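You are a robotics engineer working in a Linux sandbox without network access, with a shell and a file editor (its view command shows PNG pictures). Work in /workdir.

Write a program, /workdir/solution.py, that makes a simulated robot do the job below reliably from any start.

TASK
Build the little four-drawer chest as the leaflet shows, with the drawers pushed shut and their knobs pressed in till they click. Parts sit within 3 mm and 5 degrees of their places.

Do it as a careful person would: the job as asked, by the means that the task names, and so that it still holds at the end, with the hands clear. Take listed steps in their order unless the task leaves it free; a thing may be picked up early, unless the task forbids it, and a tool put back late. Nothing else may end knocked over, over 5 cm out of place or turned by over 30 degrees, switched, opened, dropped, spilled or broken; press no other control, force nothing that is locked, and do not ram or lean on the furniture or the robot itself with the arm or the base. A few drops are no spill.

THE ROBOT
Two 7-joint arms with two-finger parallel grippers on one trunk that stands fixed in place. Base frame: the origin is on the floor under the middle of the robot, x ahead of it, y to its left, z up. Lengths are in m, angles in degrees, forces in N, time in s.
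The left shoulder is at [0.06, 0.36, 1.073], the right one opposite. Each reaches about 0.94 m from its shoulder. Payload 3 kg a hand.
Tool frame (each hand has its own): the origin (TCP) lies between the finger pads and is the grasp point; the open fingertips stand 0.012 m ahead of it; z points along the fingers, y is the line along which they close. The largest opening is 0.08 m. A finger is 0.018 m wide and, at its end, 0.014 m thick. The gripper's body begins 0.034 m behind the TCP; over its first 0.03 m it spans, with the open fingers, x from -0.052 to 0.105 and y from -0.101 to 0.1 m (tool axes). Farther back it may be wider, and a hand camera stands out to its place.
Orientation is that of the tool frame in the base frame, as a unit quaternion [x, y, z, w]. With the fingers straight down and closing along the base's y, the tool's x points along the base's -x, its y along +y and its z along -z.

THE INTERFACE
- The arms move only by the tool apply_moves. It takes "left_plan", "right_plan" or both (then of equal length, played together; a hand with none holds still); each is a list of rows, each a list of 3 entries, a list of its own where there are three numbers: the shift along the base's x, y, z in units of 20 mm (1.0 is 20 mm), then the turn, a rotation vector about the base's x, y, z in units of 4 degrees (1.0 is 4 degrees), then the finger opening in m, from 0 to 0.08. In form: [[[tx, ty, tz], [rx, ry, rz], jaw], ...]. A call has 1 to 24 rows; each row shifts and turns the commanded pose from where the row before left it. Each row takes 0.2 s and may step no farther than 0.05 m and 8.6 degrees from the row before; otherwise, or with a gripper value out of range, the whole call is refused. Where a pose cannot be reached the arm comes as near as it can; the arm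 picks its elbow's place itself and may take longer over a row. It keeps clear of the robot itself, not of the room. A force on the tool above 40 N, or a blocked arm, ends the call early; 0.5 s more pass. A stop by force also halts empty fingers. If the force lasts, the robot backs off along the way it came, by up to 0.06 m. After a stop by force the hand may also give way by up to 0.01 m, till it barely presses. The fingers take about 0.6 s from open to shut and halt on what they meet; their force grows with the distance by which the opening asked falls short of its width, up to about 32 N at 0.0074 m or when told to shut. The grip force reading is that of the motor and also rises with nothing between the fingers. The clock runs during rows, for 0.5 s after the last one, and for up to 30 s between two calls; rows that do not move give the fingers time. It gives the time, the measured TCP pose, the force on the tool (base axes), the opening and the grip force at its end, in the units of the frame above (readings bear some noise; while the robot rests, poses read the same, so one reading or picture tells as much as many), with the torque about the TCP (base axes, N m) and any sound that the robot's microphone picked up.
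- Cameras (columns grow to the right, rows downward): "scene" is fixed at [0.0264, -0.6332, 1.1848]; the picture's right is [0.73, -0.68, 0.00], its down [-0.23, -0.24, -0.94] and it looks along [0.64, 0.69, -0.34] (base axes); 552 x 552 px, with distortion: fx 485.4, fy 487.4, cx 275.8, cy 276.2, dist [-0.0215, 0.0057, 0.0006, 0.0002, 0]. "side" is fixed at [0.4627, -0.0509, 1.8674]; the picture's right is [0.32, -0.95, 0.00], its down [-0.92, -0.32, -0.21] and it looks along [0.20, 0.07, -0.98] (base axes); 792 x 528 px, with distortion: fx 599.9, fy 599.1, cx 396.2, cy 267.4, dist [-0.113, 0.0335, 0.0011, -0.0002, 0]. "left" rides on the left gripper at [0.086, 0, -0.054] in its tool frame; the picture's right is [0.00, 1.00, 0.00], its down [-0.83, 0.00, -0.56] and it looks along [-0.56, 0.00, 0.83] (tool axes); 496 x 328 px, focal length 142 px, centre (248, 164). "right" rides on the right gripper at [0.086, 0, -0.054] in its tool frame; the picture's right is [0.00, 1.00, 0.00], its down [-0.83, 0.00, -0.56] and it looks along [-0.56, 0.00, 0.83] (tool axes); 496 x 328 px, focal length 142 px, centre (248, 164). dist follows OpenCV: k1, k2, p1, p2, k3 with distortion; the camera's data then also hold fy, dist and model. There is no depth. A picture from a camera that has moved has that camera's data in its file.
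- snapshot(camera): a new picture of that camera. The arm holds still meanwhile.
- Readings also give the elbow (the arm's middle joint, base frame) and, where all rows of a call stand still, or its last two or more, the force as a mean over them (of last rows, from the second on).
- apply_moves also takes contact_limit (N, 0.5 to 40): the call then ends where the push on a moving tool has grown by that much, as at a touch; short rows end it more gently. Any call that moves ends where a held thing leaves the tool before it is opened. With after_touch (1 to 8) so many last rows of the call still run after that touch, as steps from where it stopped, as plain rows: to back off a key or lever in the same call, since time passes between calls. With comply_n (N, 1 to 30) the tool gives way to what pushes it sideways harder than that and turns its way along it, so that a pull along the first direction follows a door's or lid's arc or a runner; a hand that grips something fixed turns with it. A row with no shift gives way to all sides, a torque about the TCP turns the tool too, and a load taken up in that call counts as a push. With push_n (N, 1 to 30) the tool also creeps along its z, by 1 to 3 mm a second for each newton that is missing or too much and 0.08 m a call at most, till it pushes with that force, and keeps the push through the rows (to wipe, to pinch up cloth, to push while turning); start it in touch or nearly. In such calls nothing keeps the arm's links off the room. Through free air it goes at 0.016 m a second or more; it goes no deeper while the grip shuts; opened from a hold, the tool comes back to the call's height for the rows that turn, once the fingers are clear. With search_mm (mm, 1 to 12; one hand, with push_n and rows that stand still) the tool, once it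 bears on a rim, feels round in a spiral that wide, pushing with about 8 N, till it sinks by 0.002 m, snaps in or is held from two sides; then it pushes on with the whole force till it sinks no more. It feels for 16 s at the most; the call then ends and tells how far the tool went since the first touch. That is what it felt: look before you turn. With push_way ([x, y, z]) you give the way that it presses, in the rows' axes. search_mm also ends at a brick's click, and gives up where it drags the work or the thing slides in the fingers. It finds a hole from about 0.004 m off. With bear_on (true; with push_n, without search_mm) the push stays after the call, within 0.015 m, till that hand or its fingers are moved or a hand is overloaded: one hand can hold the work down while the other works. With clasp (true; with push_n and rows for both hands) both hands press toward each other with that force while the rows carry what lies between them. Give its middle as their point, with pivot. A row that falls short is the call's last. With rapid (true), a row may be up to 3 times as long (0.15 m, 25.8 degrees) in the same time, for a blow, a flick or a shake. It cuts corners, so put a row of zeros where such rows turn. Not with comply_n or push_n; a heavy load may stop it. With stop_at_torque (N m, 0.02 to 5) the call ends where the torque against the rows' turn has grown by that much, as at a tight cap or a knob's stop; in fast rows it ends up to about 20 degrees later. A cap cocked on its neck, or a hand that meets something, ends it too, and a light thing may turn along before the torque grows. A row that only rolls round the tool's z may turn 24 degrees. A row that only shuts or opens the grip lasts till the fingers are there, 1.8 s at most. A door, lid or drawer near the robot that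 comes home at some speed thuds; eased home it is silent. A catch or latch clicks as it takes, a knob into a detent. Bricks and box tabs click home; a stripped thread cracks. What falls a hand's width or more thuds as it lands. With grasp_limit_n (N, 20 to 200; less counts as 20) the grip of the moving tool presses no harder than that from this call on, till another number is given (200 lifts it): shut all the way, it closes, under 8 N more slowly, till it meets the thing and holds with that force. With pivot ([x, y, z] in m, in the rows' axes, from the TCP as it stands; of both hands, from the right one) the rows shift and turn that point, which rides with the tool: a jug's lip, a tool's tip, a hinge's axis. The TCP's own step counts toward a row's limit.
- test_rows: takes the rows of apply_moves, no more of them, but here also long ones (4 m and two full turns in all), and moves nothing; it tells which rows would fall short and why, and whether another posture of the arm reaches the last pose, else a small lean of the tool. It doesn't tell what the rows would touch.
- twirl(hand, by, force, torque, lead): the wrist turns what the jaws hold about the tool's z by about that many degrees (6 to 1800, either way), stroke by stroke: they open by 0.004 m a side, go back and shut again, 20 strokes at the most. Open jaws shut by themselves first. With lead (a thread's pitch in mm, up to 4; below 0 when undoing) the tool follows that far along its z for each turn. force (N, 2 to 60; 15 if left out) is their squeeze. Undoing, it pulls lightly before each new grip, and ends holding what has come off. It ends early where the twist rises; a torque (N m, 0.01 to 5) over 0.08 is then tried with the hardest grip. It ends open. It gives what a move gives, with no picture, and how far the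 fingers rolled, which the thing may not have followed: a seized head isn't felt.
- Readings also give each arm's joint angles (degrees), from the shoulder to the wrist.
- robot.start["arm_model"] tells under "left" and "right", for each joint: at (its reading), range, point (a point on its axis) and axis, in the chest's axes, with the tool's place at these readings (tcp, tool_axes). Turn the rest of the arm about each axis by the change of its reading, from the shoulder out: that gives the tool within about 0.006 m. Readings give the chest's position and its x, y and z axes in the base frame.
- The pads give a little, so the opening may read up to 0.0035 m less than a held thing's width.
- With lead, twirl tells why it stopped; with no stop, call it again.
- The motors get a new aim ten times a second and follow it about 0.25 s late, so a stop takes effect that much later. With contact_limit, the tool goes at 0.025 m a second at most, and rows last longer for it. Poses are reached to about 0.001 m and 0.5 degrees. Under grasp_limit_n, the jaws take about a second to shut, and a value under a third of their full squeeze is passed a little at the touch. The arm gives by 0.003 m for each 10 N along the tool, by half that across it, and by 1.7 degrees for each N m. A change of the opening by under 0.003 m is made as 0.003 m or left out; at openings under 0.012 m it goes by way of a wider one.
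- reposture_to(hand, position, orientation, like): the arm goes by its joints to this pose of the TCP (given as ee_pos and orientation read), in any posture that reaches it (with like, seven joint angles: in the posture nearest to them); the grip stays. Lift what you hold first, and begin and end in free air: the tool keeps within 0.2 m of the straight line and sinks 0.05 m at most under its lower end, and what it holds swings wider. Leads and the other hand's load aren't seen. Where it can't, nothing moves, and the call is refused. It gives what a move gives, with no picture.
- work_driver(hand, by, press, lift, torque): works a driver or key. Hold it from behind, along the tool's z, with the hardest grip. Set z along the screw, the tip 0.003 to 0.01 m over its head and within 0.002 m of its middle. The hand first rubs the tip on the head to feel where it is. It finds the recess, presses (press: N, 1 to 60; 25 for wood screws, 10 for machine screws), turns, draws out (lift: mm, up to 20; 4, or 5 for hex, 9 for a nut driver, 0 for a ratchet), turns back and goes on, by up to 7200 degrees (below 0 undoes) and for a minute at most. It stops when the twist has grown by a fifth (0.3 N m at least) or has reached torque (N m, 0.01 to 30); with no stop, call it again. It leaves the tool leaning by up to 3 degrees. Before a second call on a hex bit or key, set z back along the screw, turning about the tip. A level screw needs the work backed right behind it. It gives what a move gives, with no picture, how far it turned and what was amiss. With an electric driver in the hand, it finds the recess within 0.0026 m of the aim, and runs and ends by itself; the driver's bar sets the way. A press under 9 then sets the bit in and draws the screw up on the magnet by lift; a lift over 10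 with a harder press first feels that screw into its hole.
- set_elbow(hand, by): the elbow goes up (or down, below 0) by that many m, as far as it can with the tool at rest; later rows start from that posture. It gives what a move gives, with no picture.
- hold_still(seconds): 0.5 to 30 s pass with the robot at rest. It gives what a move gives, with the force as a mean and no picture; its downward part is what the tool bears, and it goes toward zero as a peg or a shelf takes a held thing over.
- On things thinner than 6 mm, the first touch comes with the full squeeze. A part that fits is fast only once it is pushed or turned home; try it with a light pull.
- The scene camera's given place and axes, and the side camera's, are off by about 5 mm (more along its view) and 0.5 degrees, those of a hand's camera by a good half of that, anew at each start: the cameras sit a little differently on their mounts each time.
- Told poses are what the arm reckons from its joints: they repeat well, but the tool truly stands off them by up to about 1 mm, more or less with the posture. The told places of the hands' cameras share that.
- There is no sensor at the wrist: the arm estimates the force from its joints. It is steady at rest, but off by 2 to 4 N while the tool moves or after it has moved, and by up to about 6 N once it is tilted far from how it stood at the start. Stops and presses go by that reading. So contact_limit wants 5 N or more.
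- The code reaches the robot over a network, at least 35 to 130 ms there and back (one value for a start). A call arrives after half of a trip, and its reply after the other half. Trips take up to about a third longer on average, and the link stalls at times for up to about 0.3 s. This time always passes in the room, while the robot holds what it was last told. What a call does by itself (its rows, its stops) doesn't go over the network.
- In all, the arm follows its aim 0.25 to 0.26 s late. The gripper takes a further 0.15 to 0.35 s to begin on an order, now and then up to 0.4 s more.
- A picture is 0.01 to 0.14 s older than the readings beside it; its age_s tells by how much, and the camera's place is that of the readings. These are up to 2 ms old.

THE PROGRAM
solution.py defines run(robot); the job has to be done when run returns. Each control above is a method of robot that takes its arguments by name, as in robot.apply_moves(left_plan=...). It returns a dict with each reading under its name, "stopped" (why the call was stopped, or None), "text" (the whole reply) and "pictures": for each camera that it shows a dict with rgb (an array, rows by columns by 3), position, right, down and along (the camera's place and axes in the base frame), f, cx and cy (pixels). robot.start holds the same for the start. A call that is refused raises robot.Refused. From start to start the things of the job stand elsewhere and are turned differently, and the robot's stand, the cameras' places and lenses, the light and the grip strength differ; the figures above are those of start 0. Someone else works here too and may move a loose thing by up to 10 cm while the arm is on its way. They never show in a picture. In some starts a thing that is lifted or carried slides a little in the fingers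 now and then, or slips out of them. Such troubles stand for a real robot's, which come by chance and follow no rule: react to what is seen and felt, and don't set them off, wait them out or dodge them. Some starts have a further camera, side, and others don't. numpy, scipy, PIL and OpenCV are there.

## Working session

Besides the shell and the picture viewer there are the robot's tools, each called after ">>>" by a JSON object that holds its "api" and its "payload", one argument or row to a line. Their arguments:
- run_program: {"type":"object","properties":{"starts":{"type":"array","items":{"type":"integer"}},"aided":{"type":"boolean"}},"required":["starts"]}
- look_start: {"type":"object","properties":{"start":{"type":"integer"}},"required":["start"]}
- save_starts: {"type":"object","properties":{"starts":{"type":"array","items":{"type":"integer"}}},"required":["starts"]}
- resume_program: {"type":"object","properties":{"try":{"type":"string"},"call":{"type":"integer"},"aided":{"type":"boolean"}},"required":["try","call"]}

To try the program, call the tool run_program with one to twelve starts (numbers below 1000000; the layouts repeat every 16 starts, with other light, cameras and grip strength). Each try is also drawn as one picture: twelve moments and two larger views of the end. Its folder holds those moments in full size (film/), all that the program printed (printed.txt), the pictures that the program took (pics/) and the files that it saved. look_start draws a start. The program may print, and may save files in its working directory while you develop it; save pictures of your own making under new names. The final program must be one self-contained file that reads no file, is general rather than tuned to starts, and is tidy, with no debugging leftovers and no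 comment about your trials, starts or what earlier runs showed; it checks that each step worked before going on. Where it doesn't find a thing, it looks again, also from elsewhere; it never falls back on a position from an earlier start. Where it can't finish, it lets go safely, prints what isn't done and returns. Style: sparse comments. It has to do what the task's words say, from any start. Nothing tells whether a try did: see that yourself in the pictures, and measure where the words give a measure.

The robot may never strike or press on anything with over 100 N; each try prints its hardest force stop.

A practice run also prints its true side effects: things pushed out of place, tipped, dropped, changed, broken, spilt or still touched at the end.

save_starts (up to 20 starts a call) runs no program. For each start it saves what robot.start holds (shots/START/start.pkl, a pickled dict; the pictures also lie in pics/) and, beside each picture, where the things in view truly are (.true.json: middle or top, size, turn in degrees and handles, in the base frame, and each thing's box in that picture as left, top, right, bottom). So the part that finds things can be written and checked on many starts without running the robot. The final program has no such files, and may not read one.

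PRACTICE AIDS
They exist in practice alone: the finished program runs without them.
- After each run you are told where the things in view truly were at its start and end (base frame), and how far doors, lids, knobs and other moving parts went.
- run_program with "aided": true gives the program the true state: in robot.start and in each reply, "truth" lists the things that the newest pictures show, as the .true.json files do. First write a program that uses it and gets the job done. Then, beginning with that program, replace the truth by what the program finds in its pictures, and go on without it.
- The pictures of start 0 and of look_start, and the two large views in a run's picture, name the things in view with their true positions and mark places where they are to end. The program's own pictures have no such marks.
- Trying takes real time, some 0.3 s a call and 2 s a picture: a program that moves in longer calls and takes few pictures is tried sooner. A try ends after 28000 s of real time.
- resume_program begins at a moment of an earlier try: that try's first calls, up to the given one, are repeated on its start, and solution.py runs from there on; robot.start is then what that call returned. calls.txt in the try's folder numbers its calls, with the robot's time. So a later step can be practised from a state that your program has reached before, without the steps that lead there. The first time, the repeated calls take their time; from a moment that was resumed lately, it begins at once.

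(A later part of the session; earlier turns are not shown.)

View /tmp/sheet.png

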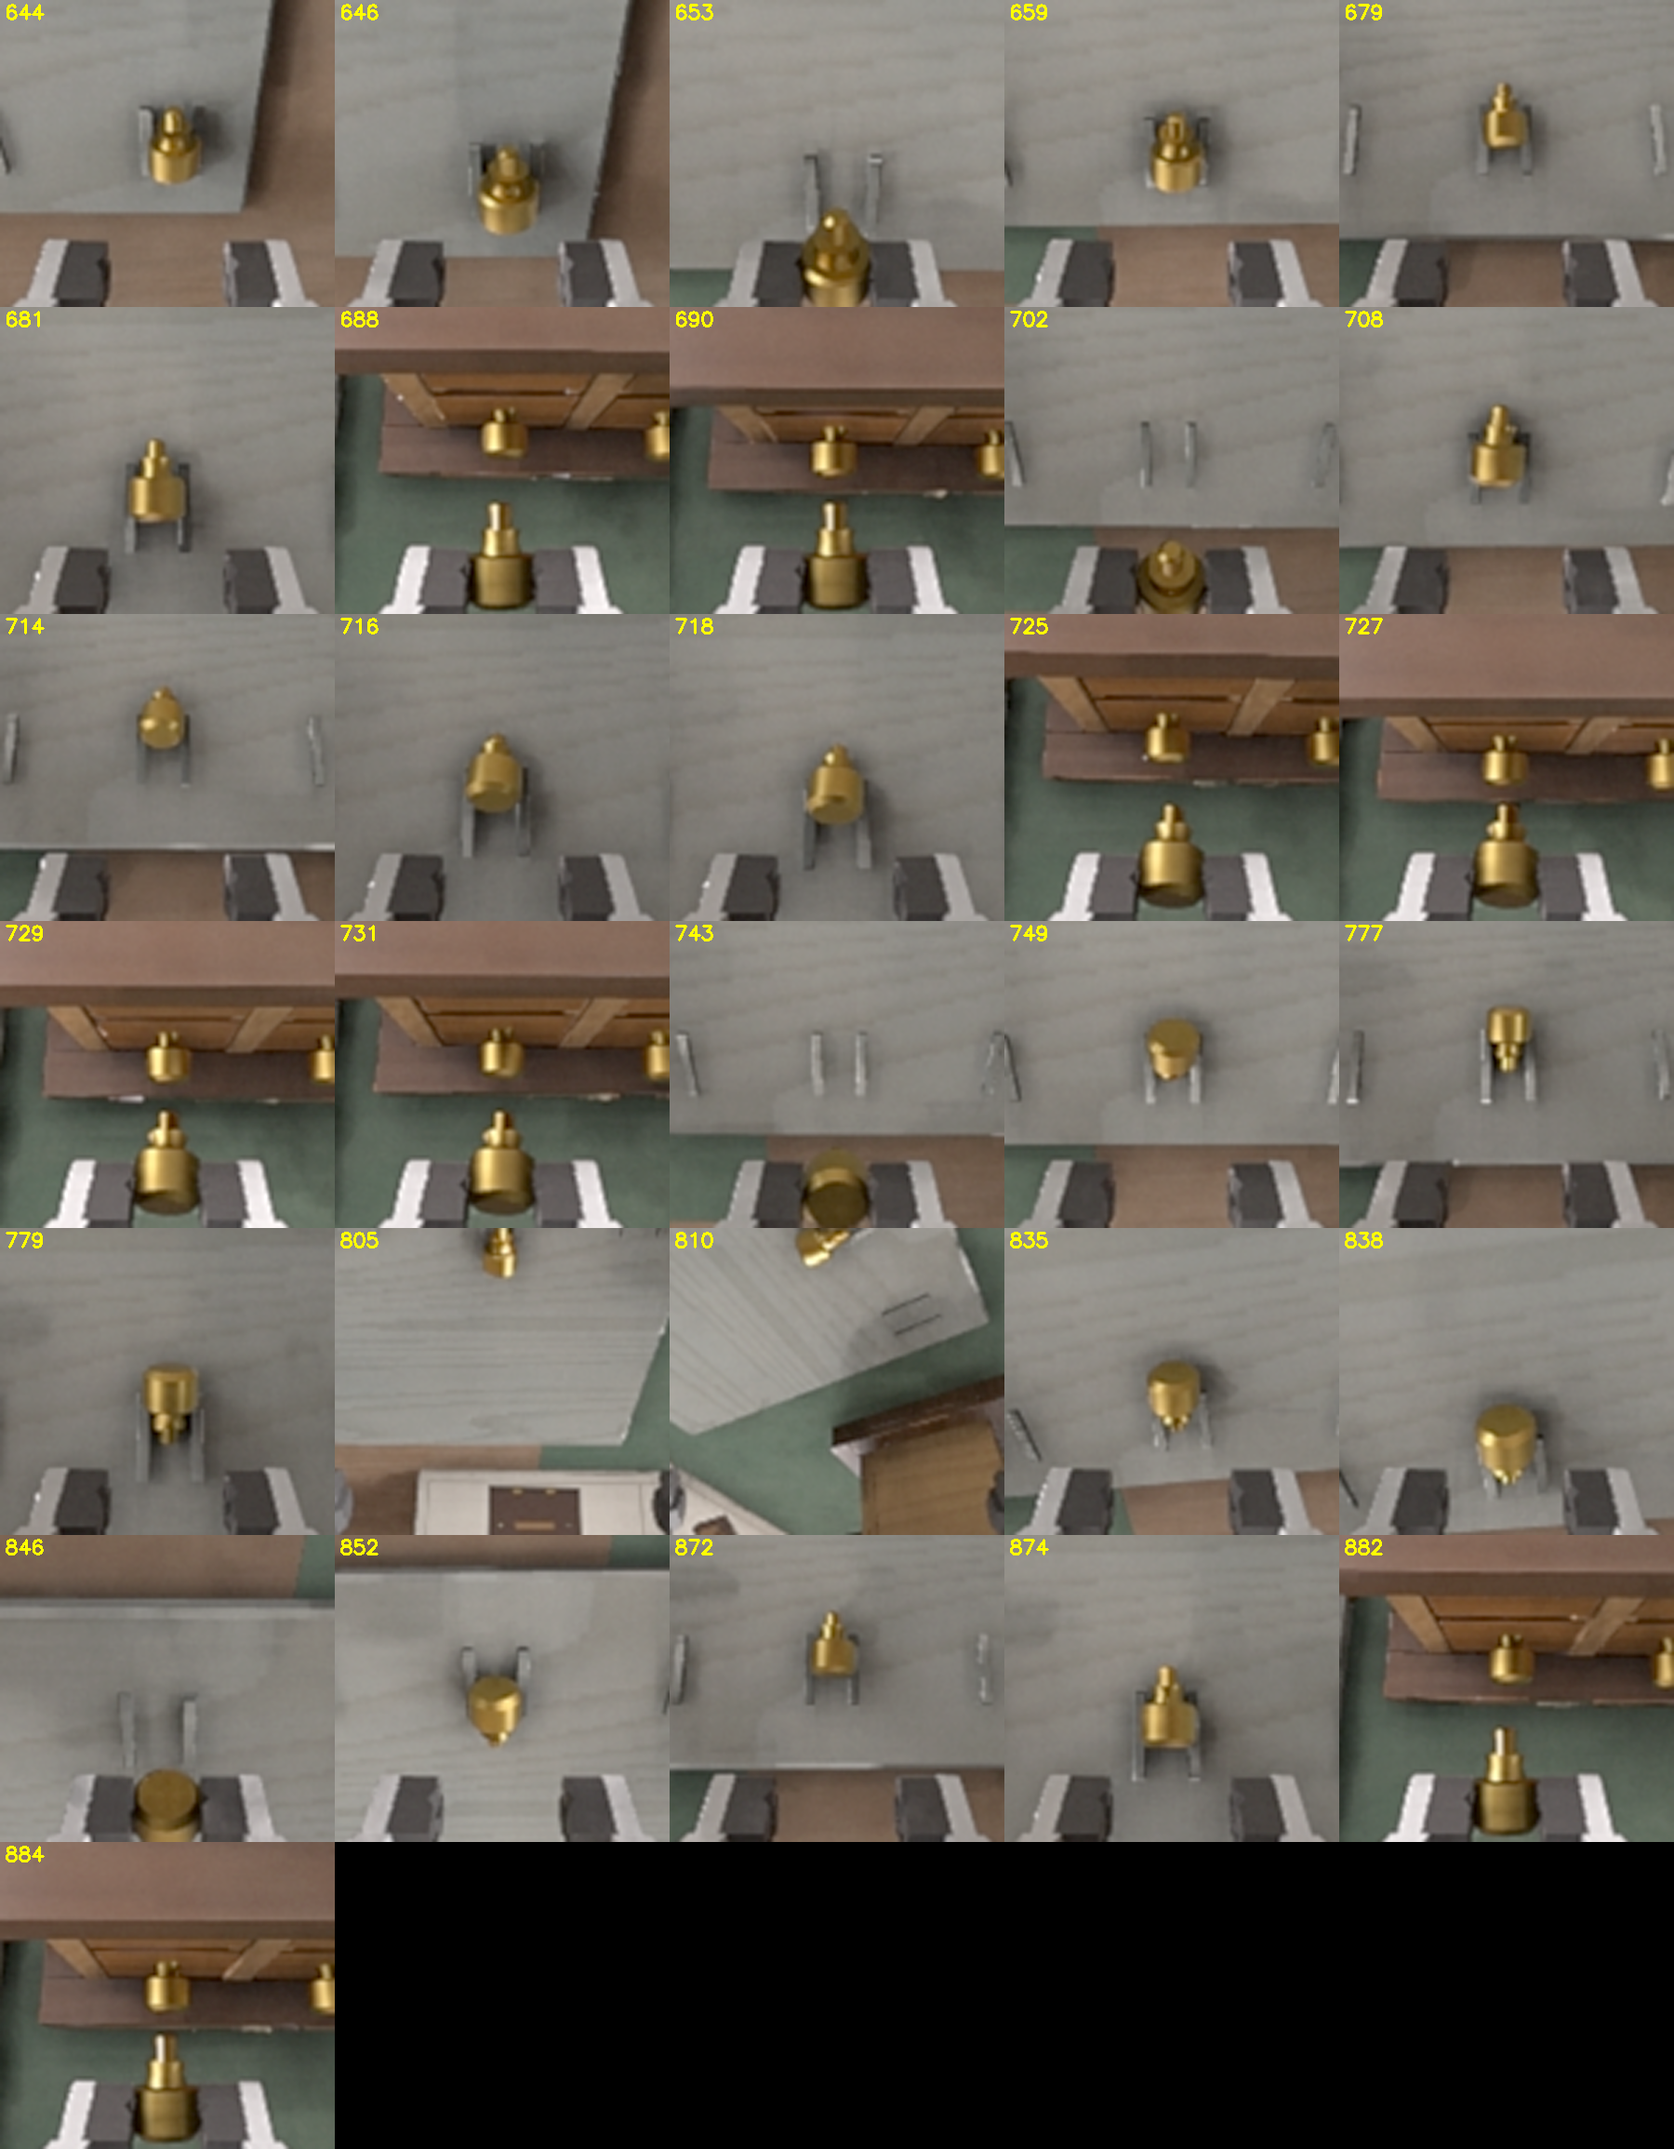

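```bash
cd /workdir; cat tv.py; cat x0.py; cat src/f_arm.py
```

```text
"""compact trace: tv.py run t0 t1 [all]"""
import sys,re,glob
d=sorted(glob.glob('runs/%s*'%sys.argv[1]))[0]; t0,t1=float(sys.argv[2]),float(sys.argv[3]); t=0; full=len(sys.argv)>4
L=open(d+'/trace.txt').read().split('\n'); 
def sq(l):
    l=re.sub(r'\s+',' ',l).replace('[ ','[').replace(' ]',']').replace("'",'').replace('apply ','').replace('contact_limit','cl')
    l=re.sub(r', push_way: \[.*?\]','',l); l=re.sub(r'stopped in row (\d+) \(\w+ hand\): the force on the tool changed.*',r'TOUCH\1',l)
    l=re.sub(r'(\d)\.([ \]])',r'\1\2',l).replace('w0.0','w').replace('r[0 0 ','r[').replace('r[-0 0 ','r[').replace(' side panel','').replace(' panel','')
    l=re.sub(r'the \w+ tool went since the first touch: ','went',l).replace('push_n','p').replace('search_mm','S').replace('r[0 -0 ','r[').replace('r[-0 -0 ','r[').replace(' TRUE',' T').replace('# sight','#S').replace('# held','#H')
    return l[:150]
for i,l in enumerate(L):
    if not l: continue
    l,_,q=l.partition(' @')
    if sys.argv[-1]=='q': l=re.sub(r' F\[.*','',l)+' '+q.replace(', ',' ')
    l=re.sub(r'(\| )?hardest press of base[^|]*(\| )?','',l)
    if l[0]!='#': t=float(l.split()[0])
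    if t0<=t<=t1:
        nxt=L[i+1] if i+1<len(L) else ''
        plain=l[0]!='#' and '{' not in l and re.search(r'w0\.\d+ *$',l)
        if full or not plain or '{' in nxt: print(sq(l))
import time, traceback
def note(x):
    with open('trace.txt','a') as f: f.write('# %s\n'%x)
_attempt=Job.attempt; _K=[0]; _SKIP=[0]
def _att(self,step,*a):
    _K[0]+=1
    if _K[0]<=_SKIP[0]: return
    note('# '+step.__name__)
    W=self.world
    if self.station is not None:
        e=dict(k=_K[0],name=step.__name__,t=self.arms[0].state['time_s'],bench=W.bench.pose,leaflet=(W.leaflet.shape.boxes,W.leaflet.pose),rack=W.rack.pose,board=W.board.pose,
           parts=[(p.pose,p.hand,p.fitted,p.seat) for p in W.parts],more=[(p.origin,p.colours,p.match,p.count) for p in W.parts],station=self.station,steadying=self.steadying and self.steadying.hand,eyes=[a.eye.pose for a in self.arms],jaws=[a.jaw for a in self.arms],aims=[a.aim for a in self.arms])
        with open('checks.pkl','ab') as f: pickle.dump(e,f)
    _attempt(self,step,*a)
    print('%s%.0f'%(step.__name__[4:7],self.arms[0].state['time_s']),end=' ')
Job.attempt=_att
_T=Trouble.__init__
def _t(self,m,*a):
    _T(self,m,*a); note('TROUBLE '+m); job=_JOB[0]; W=job.world
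    e=dict(msg=m,state={k:v for k,v in job.arms[0].state.items() if k!='pictures'},bench=W.bench.pose,leaflet=(W.leaflet.shape.boxes,W.leaflet.pose),rack=W.rack.pose,board=W.board.pose,
           parts=[(p.pose,p.hand,p.fitted,p.seat) for p in W.parts],station=job.station,steadying=job.steadying and job.steadying.hand,eyes=[a.eye.pose for a in job.arms],jaws=[a.jaw for a in job.arms],nviews=_N[0])
    with open('troubles.pkl','ab') as f: pickle.dump(e,f)
_JOB=[None]; _J=Job.__init__
def _j(self,r): _J(self,r); _JOB[0]=self
Job.__init__=_j
Trouble.__init__=_t
def _event(job,kind,view,thing,before):
    W=job.world
    e=dict(kind=kind,n=view.n,i=W.parts.index(thing),before=before,after=thing.pose,match=thing.match,eye=view.eye.pose,rack=W.rack.pose,board=W.board.pose,
           parts=[(p.pose,p.hand,p.fitted,p.seat) for p in W.parts],truth=view.truth,t=job.arms[0].state['time_s'])
    with open('events.pkl','ab') as f: pickle.dump(e,f)
def _err(view,thing):
    if not view.truth: return ''
    c=move(view.placed(thing),(PLINTH if thing.name=='plinth' else thing.shape).middle)
    d=min((np.array(t['centre'])-c for t in view.truth if 'centre' in t and (thing.name.split()[0] in t['name'])),key=np.linalg.norm,default=np.ones(3))
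    return ' TRUE%s'%np.round(d*1e3,1)
_sight=Seer.sight
def _s(self,view,thing,*a,**k):
    b=thing.pose
    try: d=_sight(self,view,thing,*a,**k)
    finally:
        note('sight v%d %s m%.2f %s%s'%(view.n,thing.name,thing.match,show(thing.pose),_err(view,thing))); _event(self,'sight',view,thing,b)
    return d
Seer.sight=_s
_sd=Seer.sight_dowel
def _s3(self,arm,dowel,here):
    b=dowel.pose
    try: _sd(self,arm,dowel,here)
    finally:
        view=_V[0]; note('sight v%d dowel m%.2f %s%s'%(view.n,dowel.match,show(dowel.pose),_err(view,dowel))); _event(self,'sight',view,dowel,b)
Seer.sight_dowel=_s3; _V=[None]
_sh=Seer.sight_held
def _s2(self,view,part):
    b=part.pose; _sh(self,view,part); arm=self.arms[HANDS.index(part.hand)]
    note('held v%d %s m%.2f off %s%s'%(view.n,part.name,part.match,show(arm.grip_used.pose@part.pose),_err(view,part))); _event(self,'held',view,part,b)
Seer.sight_held=_s2
_bs=Seer.back_has_shifted
def _s4(self,arm):
    b=arm.held.gripped; r=_bs(self,arm); view=_V[0]; part=arm.held
    note('across v%d %s m%.2f off %s%s'%(view.n,r,part.match,show(arm.grip_used.pose@part.pose),_err(view,part))); _event(self,'across',view,part,b); return r
Seer.back_has_shifted=_s4
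_V2=View.__init__; _N=[0]; _TRUTH=[None]
def _num(self,*a,**k):
    _V2(self,*a,**k); self.n=_N[0]; _N[0]+=1; self.truth=_TRUTH[0]; _V[0]=self
View.__init__=_num
_cf=Arm.can_follow; _TEXT=['']
def _c(self,*poses):
    ok=_cf(self,*poses)
    if not ok: note('test %s n%d %s'%(self.hand[0],len(poses),re.sub(r'row [\d, ]+ ','',_TEXT[0].split('short:')[-1])[:80].replace('\n',' ')))
    return ok
Arm.can_follow=_c
_ro=Mover.route
def _r(self,arm,B,*a):
    w=_ro(self,arm,B,*a)
    if w is None: note('noroute %s %s'%(arm.hand[0],show(B)))
    return w
Mover.route=_r
_run=run
def run(robot):
    class Spy:
        def __getattr__(s,k): return getattr(robot,k)
        def test_rows(s,**k):
            _TEXT[0]='refused'; r=robot.test_rows(**k); _TEXT[0]=r['text']; return r
        def snapshot(s,**k):
            r=robot.snapshot(**k); _TRUTH[0]=r.get('truth'); return r
    try: _run(Spy())
    except SystemError: pass
    except Exception: print(traceback.format_exc()[-900:])
import signal
def _alarm(*a): raise RuntimeError('watchdog')
_call1=Arm.call
def _watched(self,*a,**k):
    try: signal.signal(signal.SIGVTALRM,_alarm); signal.setitimer(signal.ITIMER_VIRTUAL,150)
    except ValueError: pass
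    return _call1(self,*a,**k)
Arm.call=_watched

# ---------------------------------------------------------------- arms

OPEN = 0.08
DOWN = np.diag([-1.0, 1.0, -1.0, 1.0])
NICHE = (-0.59, 0.51)  # the bench's y at which an arm's joints meet the walls


class Trouble(Exception):
    """A step went wrong; missing is the part that has to be looked for again, if any."""

    def __init__(self, message, missing=None):
        super().__init__(message)
        self.missing = missing


def tool_at(p, heading, tilt=0, flip=False):
    """Fingers down, leaning by tilt toward heading; the camera is behind them, or ahead if flipped."""
    return frame(p) @ turn("z", heading) @ turn("y", -tilt) @ turn("z", 180 * flip) @ DOWN


def raised(T, dz):
    return shifted(T, UP * dz)


def at_height(T, z):
    return raised(T, z - T[2, 3])


def sampled(poses, length, degrees):
    """The poses with more of them in between, at most so far apart."""
    dense = [poses[0]]
    for A, B in zip(poses, poses[1:]):
        off, angle = apart(A, B)
        count, d = int(np.ceil(max(off / length, angle / degrees))), between(A, B)
        dense += [nudged(A, d * (i + 1) / count) for i in range(count)]
    return dense


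class Arm:
    def __init__(self, robot, hand, state, bench):
        self.robot, self.hand, self.state, self.bench = robot, hand, state, bench
        chest = frame(state["chest position"], np.array(state["chest axes"]).T)
        self.chain = Chain(state["arm_model"][hand], chest)
        self.eye = Eye(hand)
        self.jaw = OPEN
        self.other = self.held = self.grip_used = None
        self.clicks = 0
        self.aim = self.pose

    def reading(self, name):
        return np.array(self.state[f"{self.hand}_{name}"])

    @property
    def pose(self):
        return frame(self.reading("ee_pos"), Rotation.from_quat(self.reading("orientation")).as_matrix())

    @property
    def force(self):
        return self.reading("wrist_force")

    @property
    def width(self):
        return float(self.reading("gripper_width"))

    @property
    def joints(self):
        return np.radians(self.reading("joint angles"))

    def call(self, control, **arguments):
        try:
            reply = getattr(self.robot, control)(**arguments)
        except self.robot.Refused as refusal:
            self.aim = self.pose
            raise Trouble(f"the robot refused a move: {refusal}")
        self.state.update(reply)
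        off, angle = apart(self.aim, self.pose)
        if reply["stopped"] or "push_n" in arguments or off > 1.3 * MM or angle > 0.7:
            self.aim = self.pose
        self.clicks += bool(re.search("heard:.*(snap|click)", reply["text"]))
        if self.held and ("left the tool" in (reply["stopped"] or "") or self.width < 2 * MM):
            part, self.held = self.held, None
            part.pose, part.hand = self.pose @ part.pose, None
            raise Trouble(f"the {part.name} slipped out of the fingers", part)
        return reply

    def row(self, step):
        return [[float(v) / 0.02 for v in step[:3]], [float(v) / 4 for v in np.degrees(step[3:])], float(self.jaw)]

    def leeway(self, q):
        """For postures (n, 7): how far the arm is from the walls."""
        y = move(inv(self.bench.pose), self.chain.forward(q)[2][:, 2:])[..., 1]
        return np.minimum(y - NICHE[0], NICHE[1] - y).min(1)

    def safe_rows(self, steps):
        """How many of the steps can be played without the elbow drifting to a wall."""
        q, T, doubt = self.joints[None], self.aim, 0
        for count, step in enumerate(steps):
            if step.any():
                T, before = nudged(T, step), self.leeway(q)[0]
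                q = self.chain.solve(T, q, 3)[0]
                drift = 0.1 if self.chain.margin(q)[0] > 12 else 0.6
                doubt += drift * np.linalg.norm(step * (1, 1, 1, 0.25, 0.25, 0.25))
                if self.leeway(q)[0] < min(doubt, before - 0.5 * MM):
                    return count
        return len(steps)

    def play(self, steps, **options):
        steps, start = steps or [np.zeros(6)], self.aim
        while steps:
            count = self.safe_rows(steps[:24])
            if count < min(3, len(steps)):
                self.call("set_elbow", hand=self.hand, by=0.25)
                count = self.safe_rows(steps[:24])
            if not count:
                raise Trouble(f"the {self.hand} elbow is too near the wall")
            rows, steps = steps[:count], steps[count:]
            self.aim = functools.reduce(nudged, rows, self.aim)
            reply = self.call("apply_moves", **{self.hand + "_plan": [self.row(step) for step in rows]}, **options)
            if reply["stopped"]:
                break
        if apart(start, self.aim)[0] > 0.03:
            self.aim = nudged(self.aim, between(self.aim, self.pose) / 2)
        return reply

    def steps(self, poses, pace):
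        """Eased steps through the poses, each at most pace long."""
        steps, here = [], self.aim
        for T in poses:
            d, here = between(here, T), T
            size = max(np.linalg.norm(d[:3]) / pace, np.degrees(np.linalg.norm(d[3:])) / 8)
            if size < 1e-3 and len(poses) > 1:
                continue
            share = np.ones(max(1, int(np.ceil(size))))
            if len(share) > 1:
                share = np.r_[0.35, share[1:], 0.65, 0.25]
            steps += [d * s for s in share / share.sum()] + [np.zeros(6)] * int(size > 1)
        return steps

    def go(self, *poses, pace=0.04, jaw=None, **options):
        if jaw is not None:
            self.jaw = jaw
        for way in (poses, poses[-1:]):
            reply = self.play(self.steps(way, pace), **options)
            off, angle = apart(self.pose, poses[-1])
            if reply["stopped"] or off > 0.01 or off < 1.3 * MM and angle < 0.7:
                break
        return reply

    def shift(self, d, pace=0.015, **options):
        rows = max(1, int(np.ceil(np.linalg.norm(d) / pace)))
        return self.play([np.r_[d / rows, 0, 0, 0]] * rows, **options)

    def feel(self, d, limit=6):
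        """Moves by d unless the hand touches something first; tells whether it did."""
        return bool(self.shift(d, 0.005, contact_limit=limit)["stopped"])

    def press(self, way, force, rows=4, **options):
        self.rest(rows, push_n=force, push_way=[float(v) for v in way], **options)

    def rest(self, rows=2, **options):
        return self.play([np.zeros(6)] * rows, **options)

    def grip(self, jaw, **options):
        self.jaw = jaw
        self.rest(1, **options)
        return self.width

    def look(self):
        picture = self.robot.snapshot(camera=self.hand)["pictures"][self.hand]
        return View(picture, self.eye, self.width, self.other.pose)

    def raise_elbow(self):
        """Brings the elbow back up if it has drifted to one side."""
        if self.chain.swing(self.chain.forward(self.joints[None])[2])[0] > 0.09:
            self.call("set_elbow", hand=self.hand, by=0.25)

    def can_follow(self, *poses):
        chain = (self.aim,) + poses
        length = sum(apart(A, B)[0] for A, B in zip(chain, poses))
        chain = sampled(chain, max(length / (23 - len(poses)), 0.012), 180) + [chain[-1]]
        rows = [self.row(between(A, B)) for A, B in zip(chain, chain[1:])]
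        try:
            return "fall short" not in self.robot.test_rows(**{self.hand + "_plan": rows})["text"]
        except self.robot.Refused:
            return False

    def reposture(self, T, like):
        return self.call("reposture_to", hand=self.hand, position=T[:3, 3].tolist(),
                         orientation=Rotation.from_matrix(T[:3, :3]).as_quat().tolist(), like=np.degrees(like).tolist())


def make_arms(robot, bench):
    state = dict(robot.start)
    left, right = (Arm(robot, hand, state, bench) for hand in HANDS)
    left.other, right.other = right, left
    return left, right
```

```bash
cd /workdir && for d in runs/08[23]_*; do awk '/# # fit_knob/{k=1} k' $d/trace.txt | grep -c "search_mm" | tr '\n' ' '; done; echo; for d in runs/08[23]_*; do awk '/# # fit_knob/{k=1} k' $d/trace.txt | grep -B6 -A2 "search_mm" | sed 's/  */ /g; s/@.*//' | cut -c1-260 | sed "s/^/${d: -3} /"; done | head -90
```

```text
0 2 2 0 2 1 2 1 3 1 0 0 0 1 2 3 2 1 2 3 
103 # sight v106 plinth m0.75 [733. 69.4 739.1] r[ 0. 0. -89.4] TRUE[-0. -1.4 0.9]
103 868.9 r apply n1 [628.5 102.2 794.4] r[-179.7 -47. 0.3] F[-1.3 0.4 -0.4] w0.0165 
103 # held v107 knob m0.40 off [-0. -0.5 -0.4] r[0. 0. 0.] TRUE[ 0.8 -0.8 -0.6]
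103 # sight v107 plinth m0.72 [732.7 69.3 739. ] r[ 0. 0. -89.5] TRUE[ 0.3 -1.3 1. ]
103 871.4 r apply n6 {'contact_limit': 6} [657.4 102.6 794.4] r[-179.7 -47. 0.3] F[-1.1 -0.3 -1.6] w0.0165 
103 872.6 r apply n3 {'contact_limit': 6} [661.3 102.6 794.8] r[-179.7 -47. 0.3] F[-2.1 0.4 0.1] w0.0165 stopped in row 3 (right hand): the force on the tool changed by as much as was asked; the commanded pose now lies on the row's line, as far along as the tool g
103 875.2 r apply n2 {'push_n': 9, 'push_way': [0.9999649330523726, 0.008374524796080281, 6.446034896623698e-10], 'search_mm': 4} [668.2 102.4 795.9] r[178.9 -46.1 1.3] F[-1.5 0.1 -2. ] w0.0165 the right tool went since the first touch: [0.0062, -0.0009, 0.0008] |
103 876.4 r apply n1 [668.1 102.9 795.9] r[179.1 -46.3 1.5] F[-0.5 1.8 -0.7] w0.0294 
103 877.2 r apply n1 [668. 102.8 795.8] r[179. -46.3 1.7] F[-0.5 2.2 -0.6] w0.0294 
103 --
103 # sight v115 plinth m0.59 [732.9 69.7 739.1] r[ 0. 0. -89.3] TRUE[ 1.1 -1.7 0.9]
103 924.1 r apply n1 [628.4 34.7 846.1] r[-179.7 -47.2 0.1] F[-0.7 -0.3 -0.9] w0.0162 
103 # held v116 knob m0.47 off [-0. 0.6 -0.5] r[-0. -0. -0.] TRUE[ 0.9 -0.6 -0.4]
103 # sight v116 plinth m0.59 [733.1 70.1 739.4] r[ 0. 0. -89.3] TRUE[ 0.9 -2.1 0.6]
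103 926.8 r apply n6 {'contact_limit': 6} [657.1 36.1 845.7] r[-179.5 -47.2 0. ] F[-0.9 -0.2 -0.8] w0.0162 
103 927.9 r apply n3 {'contact_limit': 6} [661.1 36. 845.9] r[-179.7 -46.9 0.3] F[-1. 0.1 -1.4] w0.0162 stopped in row 3 (right hand): the force on the tool changed by as much as was asked; the commanded pose now lies on the row's line, as far along as the tool go
103 930.2 r apply n2 {'push_n': 9, 'push_way': [0.9999160388916151, 0.01295820849105366, 3.851841185704556e-10], 'search_mm': 4} [667.5 36. 846.7] r[179.7 -46.3 0.8] F[0.3 0. 0.7] w0.0162 the right tool went since the first touch: [0.006, -0.0005, 0.0009] | heard:
103 931.5 r apply n1 [668.3 36.2 845.8] r[179.7 -46.4 0.8] F[-0.4 0.1 -1.5] w0.0302 
103 932.2 r apply n1 [667.8 36.1 846.3] r[179.7 -46.4 0.8] F[-0.3 0. -1.4] w0.0302 
104 # held v141 knob m0.52 off [ 0.1 -5.2 0.3] r[-0. 0. -0.] TRUE[ 7.9 -0.4 0.2]
104 # sight v141 plinth m0.67 [731.7 62.1 740.2] r[ -0. -0. -91.3] TRUE[ 1.3 -0.1 -0.2]
104 1111.3 r apply n1 [632. 30.5 794.7] r[179.9 -47.1 -1. ] F[ 0.9 -2.9 1. ] w0.0165 
104 # held v142 knob m0.62 off [ 0.3 -5.2 0.3] r[-0. 0. -0.] TRUE[7.7 0.5 0.1]
104 # sight v142 plinth m0.66 [731.8 62.1 740.3] r[ -0. -0. -91.2] TRUE[ 1.2 -0.1 -0.3]
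104 1114.2 r apply n6 {'contact_limit': 6} [657.3 30.3 795.3] r[179.9 -47.1 -1. ] F[ 0.2 -2.5 -0.1] w0.0162 stopped in row 6 (right hand): the force on the tool changed by as much as was asked; the commanded pose now lies on the row's line, as far along as the too
104 1119.5 r apply n2 {'push_n': 9, 'push_way': [0.9997878482018482, -0.020597538393976843, -1.479157604983274e-07], 'search_mm': 4} [664.9 28.5 794.6] r[-179.7 -46.7 -1.2] F[ 0.7 -1.3 -0.6] w0.0165 the right tool went since the first touch: [0.0074, -0.0021, 0.00
104 1120.6 r apply n1 [665.6 28.4 794.7] r[-179.7 -46.7 -1.2] F[ 0.6 -1.8 0.3] w0.0296 
104 1121.4 r apply n1 [665.5 28.5 794.7] r[-179.7 -46.7 -1.2] F[ 0.7 -1.9 0.1] w0.0296 
104 --
104 # held v145 knob m0.69 off [ 0. -6. -0.7] r[-0. 0. -0.] TRUE[ 7.7 -1.4 0.1]
104 # sight v145 plinth m0.51 [732.1 61.6 740. ] r[ -0. -0. -91.] TRUE[ 0.9 -0.6 0. ]
104 1142.9 r apply n5 [633.2 29.9 846.5] r[179.9 -47.2 -1.2] F[ 0.7 -2. 1.2] w0.0165 
104 # held v146 knob m0.59 off [ 0. -6. -0.7] r[-0. 0. -0.] TRUE[ 7.1 -0.9 0.3]
104 # sight v146 plinth m0.49 [732.6 61.3 740. ] r[ -0. -0. -91.4] TRUE[ 0.4 -0.3 -0. ]
104 1146.0 r apply n6 {'contact_limit': 6} [658.2 29.4 846.6] r[-180. -47.2 -0.9] F[ 0.7 -1.4 1.4] w0.0165 stopped in row 6 (right hand): the force on the tool changed by as much as was asked; the commanded pose now lies on the row's line, as far along as the tool
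104 1147.9 r apply n2 {'push_n': 9, 'push_way': [0.9996918111291869, -0.02482504302552927, -1.4818001407666328e-07], 'search_mm': 4} [665.4 29.4 846.6] r[179.7 -46.9 -0.5] F[-2.5 -3.3 1.8] w0.0165 the right tool went since the first touch: [0.0008, 0.0003, 0.0001]
104 1148.9 r apply n1 [665.7 29.5 846.5] r[179.8 -46.9 -0.7] F[ 0.7 -2.3 1.3] w0.0296 
104 1149.7 r apply n1 [665.7 29.5 846.5] r[179.8 -46.9 -0.7] F[ 0.7 -2.1 1.4] w0.0296 
106 # sight v109 plinth m0.74 [682.9 112.5 738.8] r[ -0. -0. -89.1] TRUE[-0.9 0.5 1.2]
106 782.8 r apply n1 [578.5 77.7 844.7] r[179.7 -47. 1. ] F[ 0.7 -1.5 -0.7] w0.0168 
106 # held v110 knob m0.46 off [ 0. -0.2 -0. ] r[ 0. -0. -0.] TRUE[-2. 0.5 2.6]
106 # sight v110 plinth m0.69 [683.1 112.7 738.7] r[ -0. -0. -89.2] TRUE[-1.1 0.3 1.3]
106 785.4 r apply n6 {'contact_limit': 6} [606.9 78.5 845.2] r[179.7 -47. 1. ] F[ 1.1 -2.2 0.5] w0.0168 
106 786.5 r apply n3 {'contact_limit': 6} [610.8 79. 845.3] r[179.7 -47. 1. ] F[ 0.3 -1.7 0. ] w0.0168 stopped in row 3 (right hand): the force on the tool changed by as much as was asked; the commanded pose now lies on the row's line, as far along as the tool got
106 788.5 r apply n2 {'push_n': 9, 'push_way': [0.9998986905065448, 0.014234069096091498, -5.121370720225628e-07], 'search_mm': 4} [617.7 79.2 844.2] r[179.7 -46.7 1. ] F[ 1.5 0.1 -1.6] w0.0168 the right tool went since the first touch: [0.0008, -0.0004, -0.0004] 
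106 789.6 r apply n1 [617.8 79.2 844. ] r[179.7 -46.7 1. ] F[ 0.6 0.4 -1. ] w0.0292 
106 790.4 r apply n1 [617.8 79.1 844. ] r[179.7 -46.7 1. ] F[ 0.3 0.4 -1.4] w0.0292 
106 --
106 # held v115 knob m0.56 off [ -0.1 -12.9 -1.7] r[-0. 0. -0.] TRUE[11.9 0.2 2.9]
106 # sight v115 plinth m0.53 [683.4 112.7 738.3] r[ -0. -0. -89.1] TRUE[-1.4 0.3 1.7]
106 825.9 r apply n1 [591.4 144.5 845.5] r[-179.8 -47.1 0.7] F[ 0.8 -1.5 0.5] w0.0168 
106 # held v116 knob m0.44 off [ -0.2 -13. -1.7] r[-0. 0. -0.] TRUE[12. 0.5 2.3]
106 # sight v116 plinth m0.61 [683.4 112.8 738.8] r[ -0. -0. -89.2] TRUE[-1.4 0.2 1.2]
106 828.9 r apply n6 {'contact_limit': 6} [615.7 145.7 845.7] r[-179.8 -46.9 0.7] F[-1.1 -1. -0.7] w0.0168 stopped in row 6 (right hand): the force on the tool changed by as much as was asked; the commanded pose now lies on the row's line, as far along as the tool
106 830.6 r apply n2 {'push_n': 9, 'push_way': [0.9998915027848081, 0.014730331241160716, -5.12115737597921e-07], 'search_mm': 4} [616.7 146. 845.3] r[-179.9 -46.8 0.8] F[-0.2 -0.8 1. ] w0.0168 the right tool went since the first touch: [0.0008, 0.0001, -0.0006] |
106 831.6 r apply n1 [616.9 146.8 845.6] r[-179.9 -46.8 0.8] F[-0.4 0.6 0.7] w0.0296 
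106 832.4 r apply n1 [616.9 146.5 845.4] r[-179.9 -46.8 0.7] F[-0.3 0.4 0.6] w0.0296 
107 # sight v108 plinth m0.64 [732.7 61.2 739.1] r[ -0. -0. -89.3] TRUE[-0.7 0.8 0.9]
107 812.2 r apply n1 [626.2 26.5 845.7] r[-179.9 -46.8 0.7] F[ 0.1 -1. -1.9] w0.0164 
107 # held v109 knob m0.47 off [-0. 1.2 -0.6] r[-0. 0. -0.] TRUE[-0.4 0.7 1.4]
107 # sight v109 plinth m0.60 [732.5 61.2 738.9] r[ -0. -0. -89.3] TRUE[-0.5 0.8 1.1]
107 815.8 r apply n6 {'contact_limit': 6} [654.3 27.7 846.2] r[-179.9 -46.8 0.7] F[ 1. -1.5 1. ] w0.0164 
107 817.1 r apply n3 {'contact_limit': 6} [660.1 27.2 845.5] r[180. -46.8 0.6] F[ 2.3 -0.5 -0.5] w0.0164 stopped in row 3 (right hand): the force on the tool changed by as much as was asked; the commanded pose now lies on the row's line, as far along as the tool g
107 819.1 r apply n2 {'push_n': 9, 'push_way': [0.9999318885958164, 0.011671253941047594, -8.000589645817306e-07], 'search_mm': 4} [666.4 27.5 845.6] r[179.9 -46.6 0.8] F[ 0.1 -1.8 1.7] w0.0164 the right tool went since the first touch: [0.0008, 0.0002, 0.0002] | 
107 820.1 r apply n1 [666.8 27.4 845.3] r[179.8 -46.6 0.9] F[-0.2 -2. 2.2] w0.0304 
107 821.0 r apply n1 [666.7 27.5 845.4] r[179.8 -46.6 0.9] F[-0.3 -2. 2.1] w0.0304 
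108 # sight v111 plinth m0.71 [679.7 -40. 739.2] r[ -0. 0. -92.2] TRUE[ 0.3 -1. 0.8]
108 871.6 r apply n1 [574.2 -70.1 794.5] r[179.7 -47. -1.9] F[-1.2 -1.7 -1.5] w0.0165 
108 # held v112 knob m0.46 off [-0. 0.8 0.3] r[-0. -0. 0.] TRUE[ 0.2 -0.3 -0.2]
108 # sight v112 plinth m0.72 [679.9 -39.8 739.3] r[ -0. 0. -92.2] TRUE[ 0.1 -1.2 0.7]
108 874.1 r apply n6 {'contact_limit': 6} [602.3 -70.2 793.9] r[179.6 -47. -1.7] F[-2.4 -2.7 -0.6] w0.0165 
108 875.3 r apply n3 {'contact_limit': 6} [606.2 -70.3 794.7] r[179.7 -47. -1.9] F[-0.6 -2.3 -0.9] w0.0165 stopped in row 3 (right hand): the force on the tool changed by as much as was asked; the commanded pose now lies on the row's line, as far along as the tool
108 877.9 r apply n2 {'push_n': 9, 'push_way': [0.9992765881263799, -0.03803025667147039, -1.5972050536583301e-09], 'search_mm': 4} [612.6 -71. 795.2] r[179.5 -46.3 -1.6] F[-1.9 -0.8 -2.2] w0.0165 the right tool went since the first touch: [0.0061, -0.0009, 0.0009
108 879.0 r apply n1 [613.4 -70.7 795. ] r[179.5 -46.3 -1.6] F[-1.7 -0.7 -2. ] w0.0304 
108 879.8 r apply n1 [613.3 -70.7 795. ] r[179.5 -46.3 -1.6] F[-2. -1. -1.9] w0.0304 
108 --
108 # sight v140 plinth m0.60 [681.9 -43.1 739.8] r[ -0. 0. -91.6] TRUE[1.1 1.1 0.2]
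108 1150.7 r apply n1 [575.7 -74.3 845.6] r[-180. -46.7 -1.8] F[-1.4 -2.3 0.5] w0.0165 
108 # held v141 knob m0.53 off [-0. 0.6 0. ] r[-0. 0. 0.] TRUE[-0. -0.3 0.7]
108 # sight v141 plinth m0.60 [682.3 -43.2 739.6] r[ -0. 0. -91.8] TRUE[0.7 1.2 0.4]
108 1153.3 r apply n6 {'contact_limit': 6} [604.5 -74.9 845.3] r[179.9 -46.7 -1.8] F[-1.4 -2.3 -2.2] w0.0165 
108 1154.4 r apply n3 {'contact_limit': 6} [608.1 -75.2 845.9] r[179.9 -46.7 -1.8] F[-1.3 -2.1 -1.7] w0.0165 stopped in row 3 (right hand): the force on the tool changed by as much as was asked; the commanded pose now lies on the row's line, as far along as the to
108 1158.7 r apply n2 {'push_n': 9, 'push_way': [0.9995120092282158, -0.031236891787952144, -1.1985654630816793e-09], 'search_mm': 4} [616. -73.2 845.7] r[-179.9 -46.2 -1.7] F[-3.1 -2.5 -0.5] w0.0165 the right tool went since the first touch: [0.0075, 0.0012, -0.0
108 1159.9 r apply n1 [616.5 -73. 845.2] r[-179.9 -46.2 -1.7] F[-0.8 -2.5 -1.4] w0.0295 
108 1160.7 r apply n1 [616.5 -72.9 845.2] r[-179.9 -46.2 -1.7] F[-0.8 -2.6 -1.4] w0.0295 
109 # sight v102 plinth m0.64 [734.2 68.9 740.2] r[ 0. 0. -90.] TRUE[-1.2 -0.9 -0.2]
109 803.6 r apply n1 [628.7 36. 795.4] r[-179.9 -47. -0.2] F[-4.8 -2.3 -1. ] w0.0164 
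109 # held v103 knob m0.63 off [ 0. 0.4 -0.2] r[-0. 0. -0.] TRUE[-1. 0.1 0. ]
109 # sight v103 plinth m0.79 [734.3 68.9 740.4] r[ 0. 0. -90.1] TRUE[-1.3 -0.9 -0.4]
109 806.1 r apply n6 {'contact_limit': 6} [657.1 35.8 795.8] r[-179.9 -47. -0.2] F[-3.5 -1.4 0.7] w0.0164 
```

```bash
cd /workdir && for d in runs/08[23]_*; do grep "held.*middle" $d/trace.txt | tail -1 | sed 's/  */ /g' | cut -c1-200; done
```

```text
# held v31 middle panel m0.83 off [-0.1 0.2 0.6] r[ 0.5 -0.1 -0. ] TRUE[0.4 0.3 1.4]
# held v39 middle panel m0.82 off [-0.1 -0.2 0.3] r[ 0.4 -0. -0. ] TRUE[-0.1 0. 0.4]
# held v64 middle panel m0.79 off [-0.2 0.9 -0.7] r[ 0.5 -0. -0.1] TRUE[-0.6 -0.1 0.1]
# held v61 middle panel m0.82 off [-0. 0.7 0.2] r[ 0.2 -0. 0. ] TRUE[ 0.6 -0.8 0.8]
# held v39 middle panel m0.78 off [-0.3 -1. -0.1] r[ 0.1 0. -0.1] TRUE[ 0. -1.4 2.2]
# held v42 middle panel m0.91 off [-0.3 -2. 0.1] r[-0.5 -0. -0.1] TRUE[-0.7 0. 0.7]
# held v41 middle panel m0.64 off [-0.3 -1.1 -0.2] r[-0.2 0.1 -0.1] TRUE[ 0. -0. -0.6]
# held v41 middle panel m0.75 off [-0.3 0.1 0.2] r[ 0.1 0.1 -0. ] TRUE[ 0.6 -0.7 0. ]
# held v43 middle panel m0.76 off [-0.1 -1. -1. ] r[0.2 0. 0. ] TRUE[ 0.5 -0.7 -0.7]
# held v44 middle panel m0.70 off [-0.2 -0.5 -0.6] r[-0.2 0. -0. ] TRUE[-0.3 -0.2 0.4]
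# held v31 middle panel m0.69 off [-0.3 0.4 0.5] r[ 0.2 0.1 -0.2] TRUE[-0.2 -1.6 1.9]
# held v37 middle panel m0.74 off [ 0.1 1.1 -0.4] r[-0.1 0.1 0. ] TRUE[0.7 0.7 0.7]
# held v45 middle panel m0.80 off [-0.1 -0.2 -0.1] r[ 0.2 -0. -0. ] TRUE[ 0.2 -0.6 1.5]
# held v39 middle panel m0.66 off [-0.1 0.7 0.1] r[0.1 0.2 0.1] TRUE[ 1. 0.7 -0. ]
# held v39 middle panel m0.86 off [ 0. -1. -0.1] r[0. 0. 0.] TRUE[-0.1 0.8 0.6]
# held v43 middle panel m0.69 off [-0.3 -0.1 -0.8] r[ 0.2 0.1 -0.1] TRUE[ 0.2 -0.9 1.4]
# held v32 middle panel m0.76 off [-0.2 0.4 -0.3] r[0.3 0. 0. ] TRUE[0.7 0.5 0.5]
# held v42 middle panel m0.80 off [-0.1 0.2 -0.1] r[0.4 0.1 0.1] TRUE[-0.6 0.7 0.3]
# held v44 middle panel m0.82 off [-0.2 0.1 0.3] r[0.1 0. 0. ] TRUE[ 0.5 -1.2 1.6]
# held v39 middle panel m0.77 off [ 0. 0.5 -0.4] r[0.1 0.1 0.1] TRUE[-0.3 -0.7 0.3]
```

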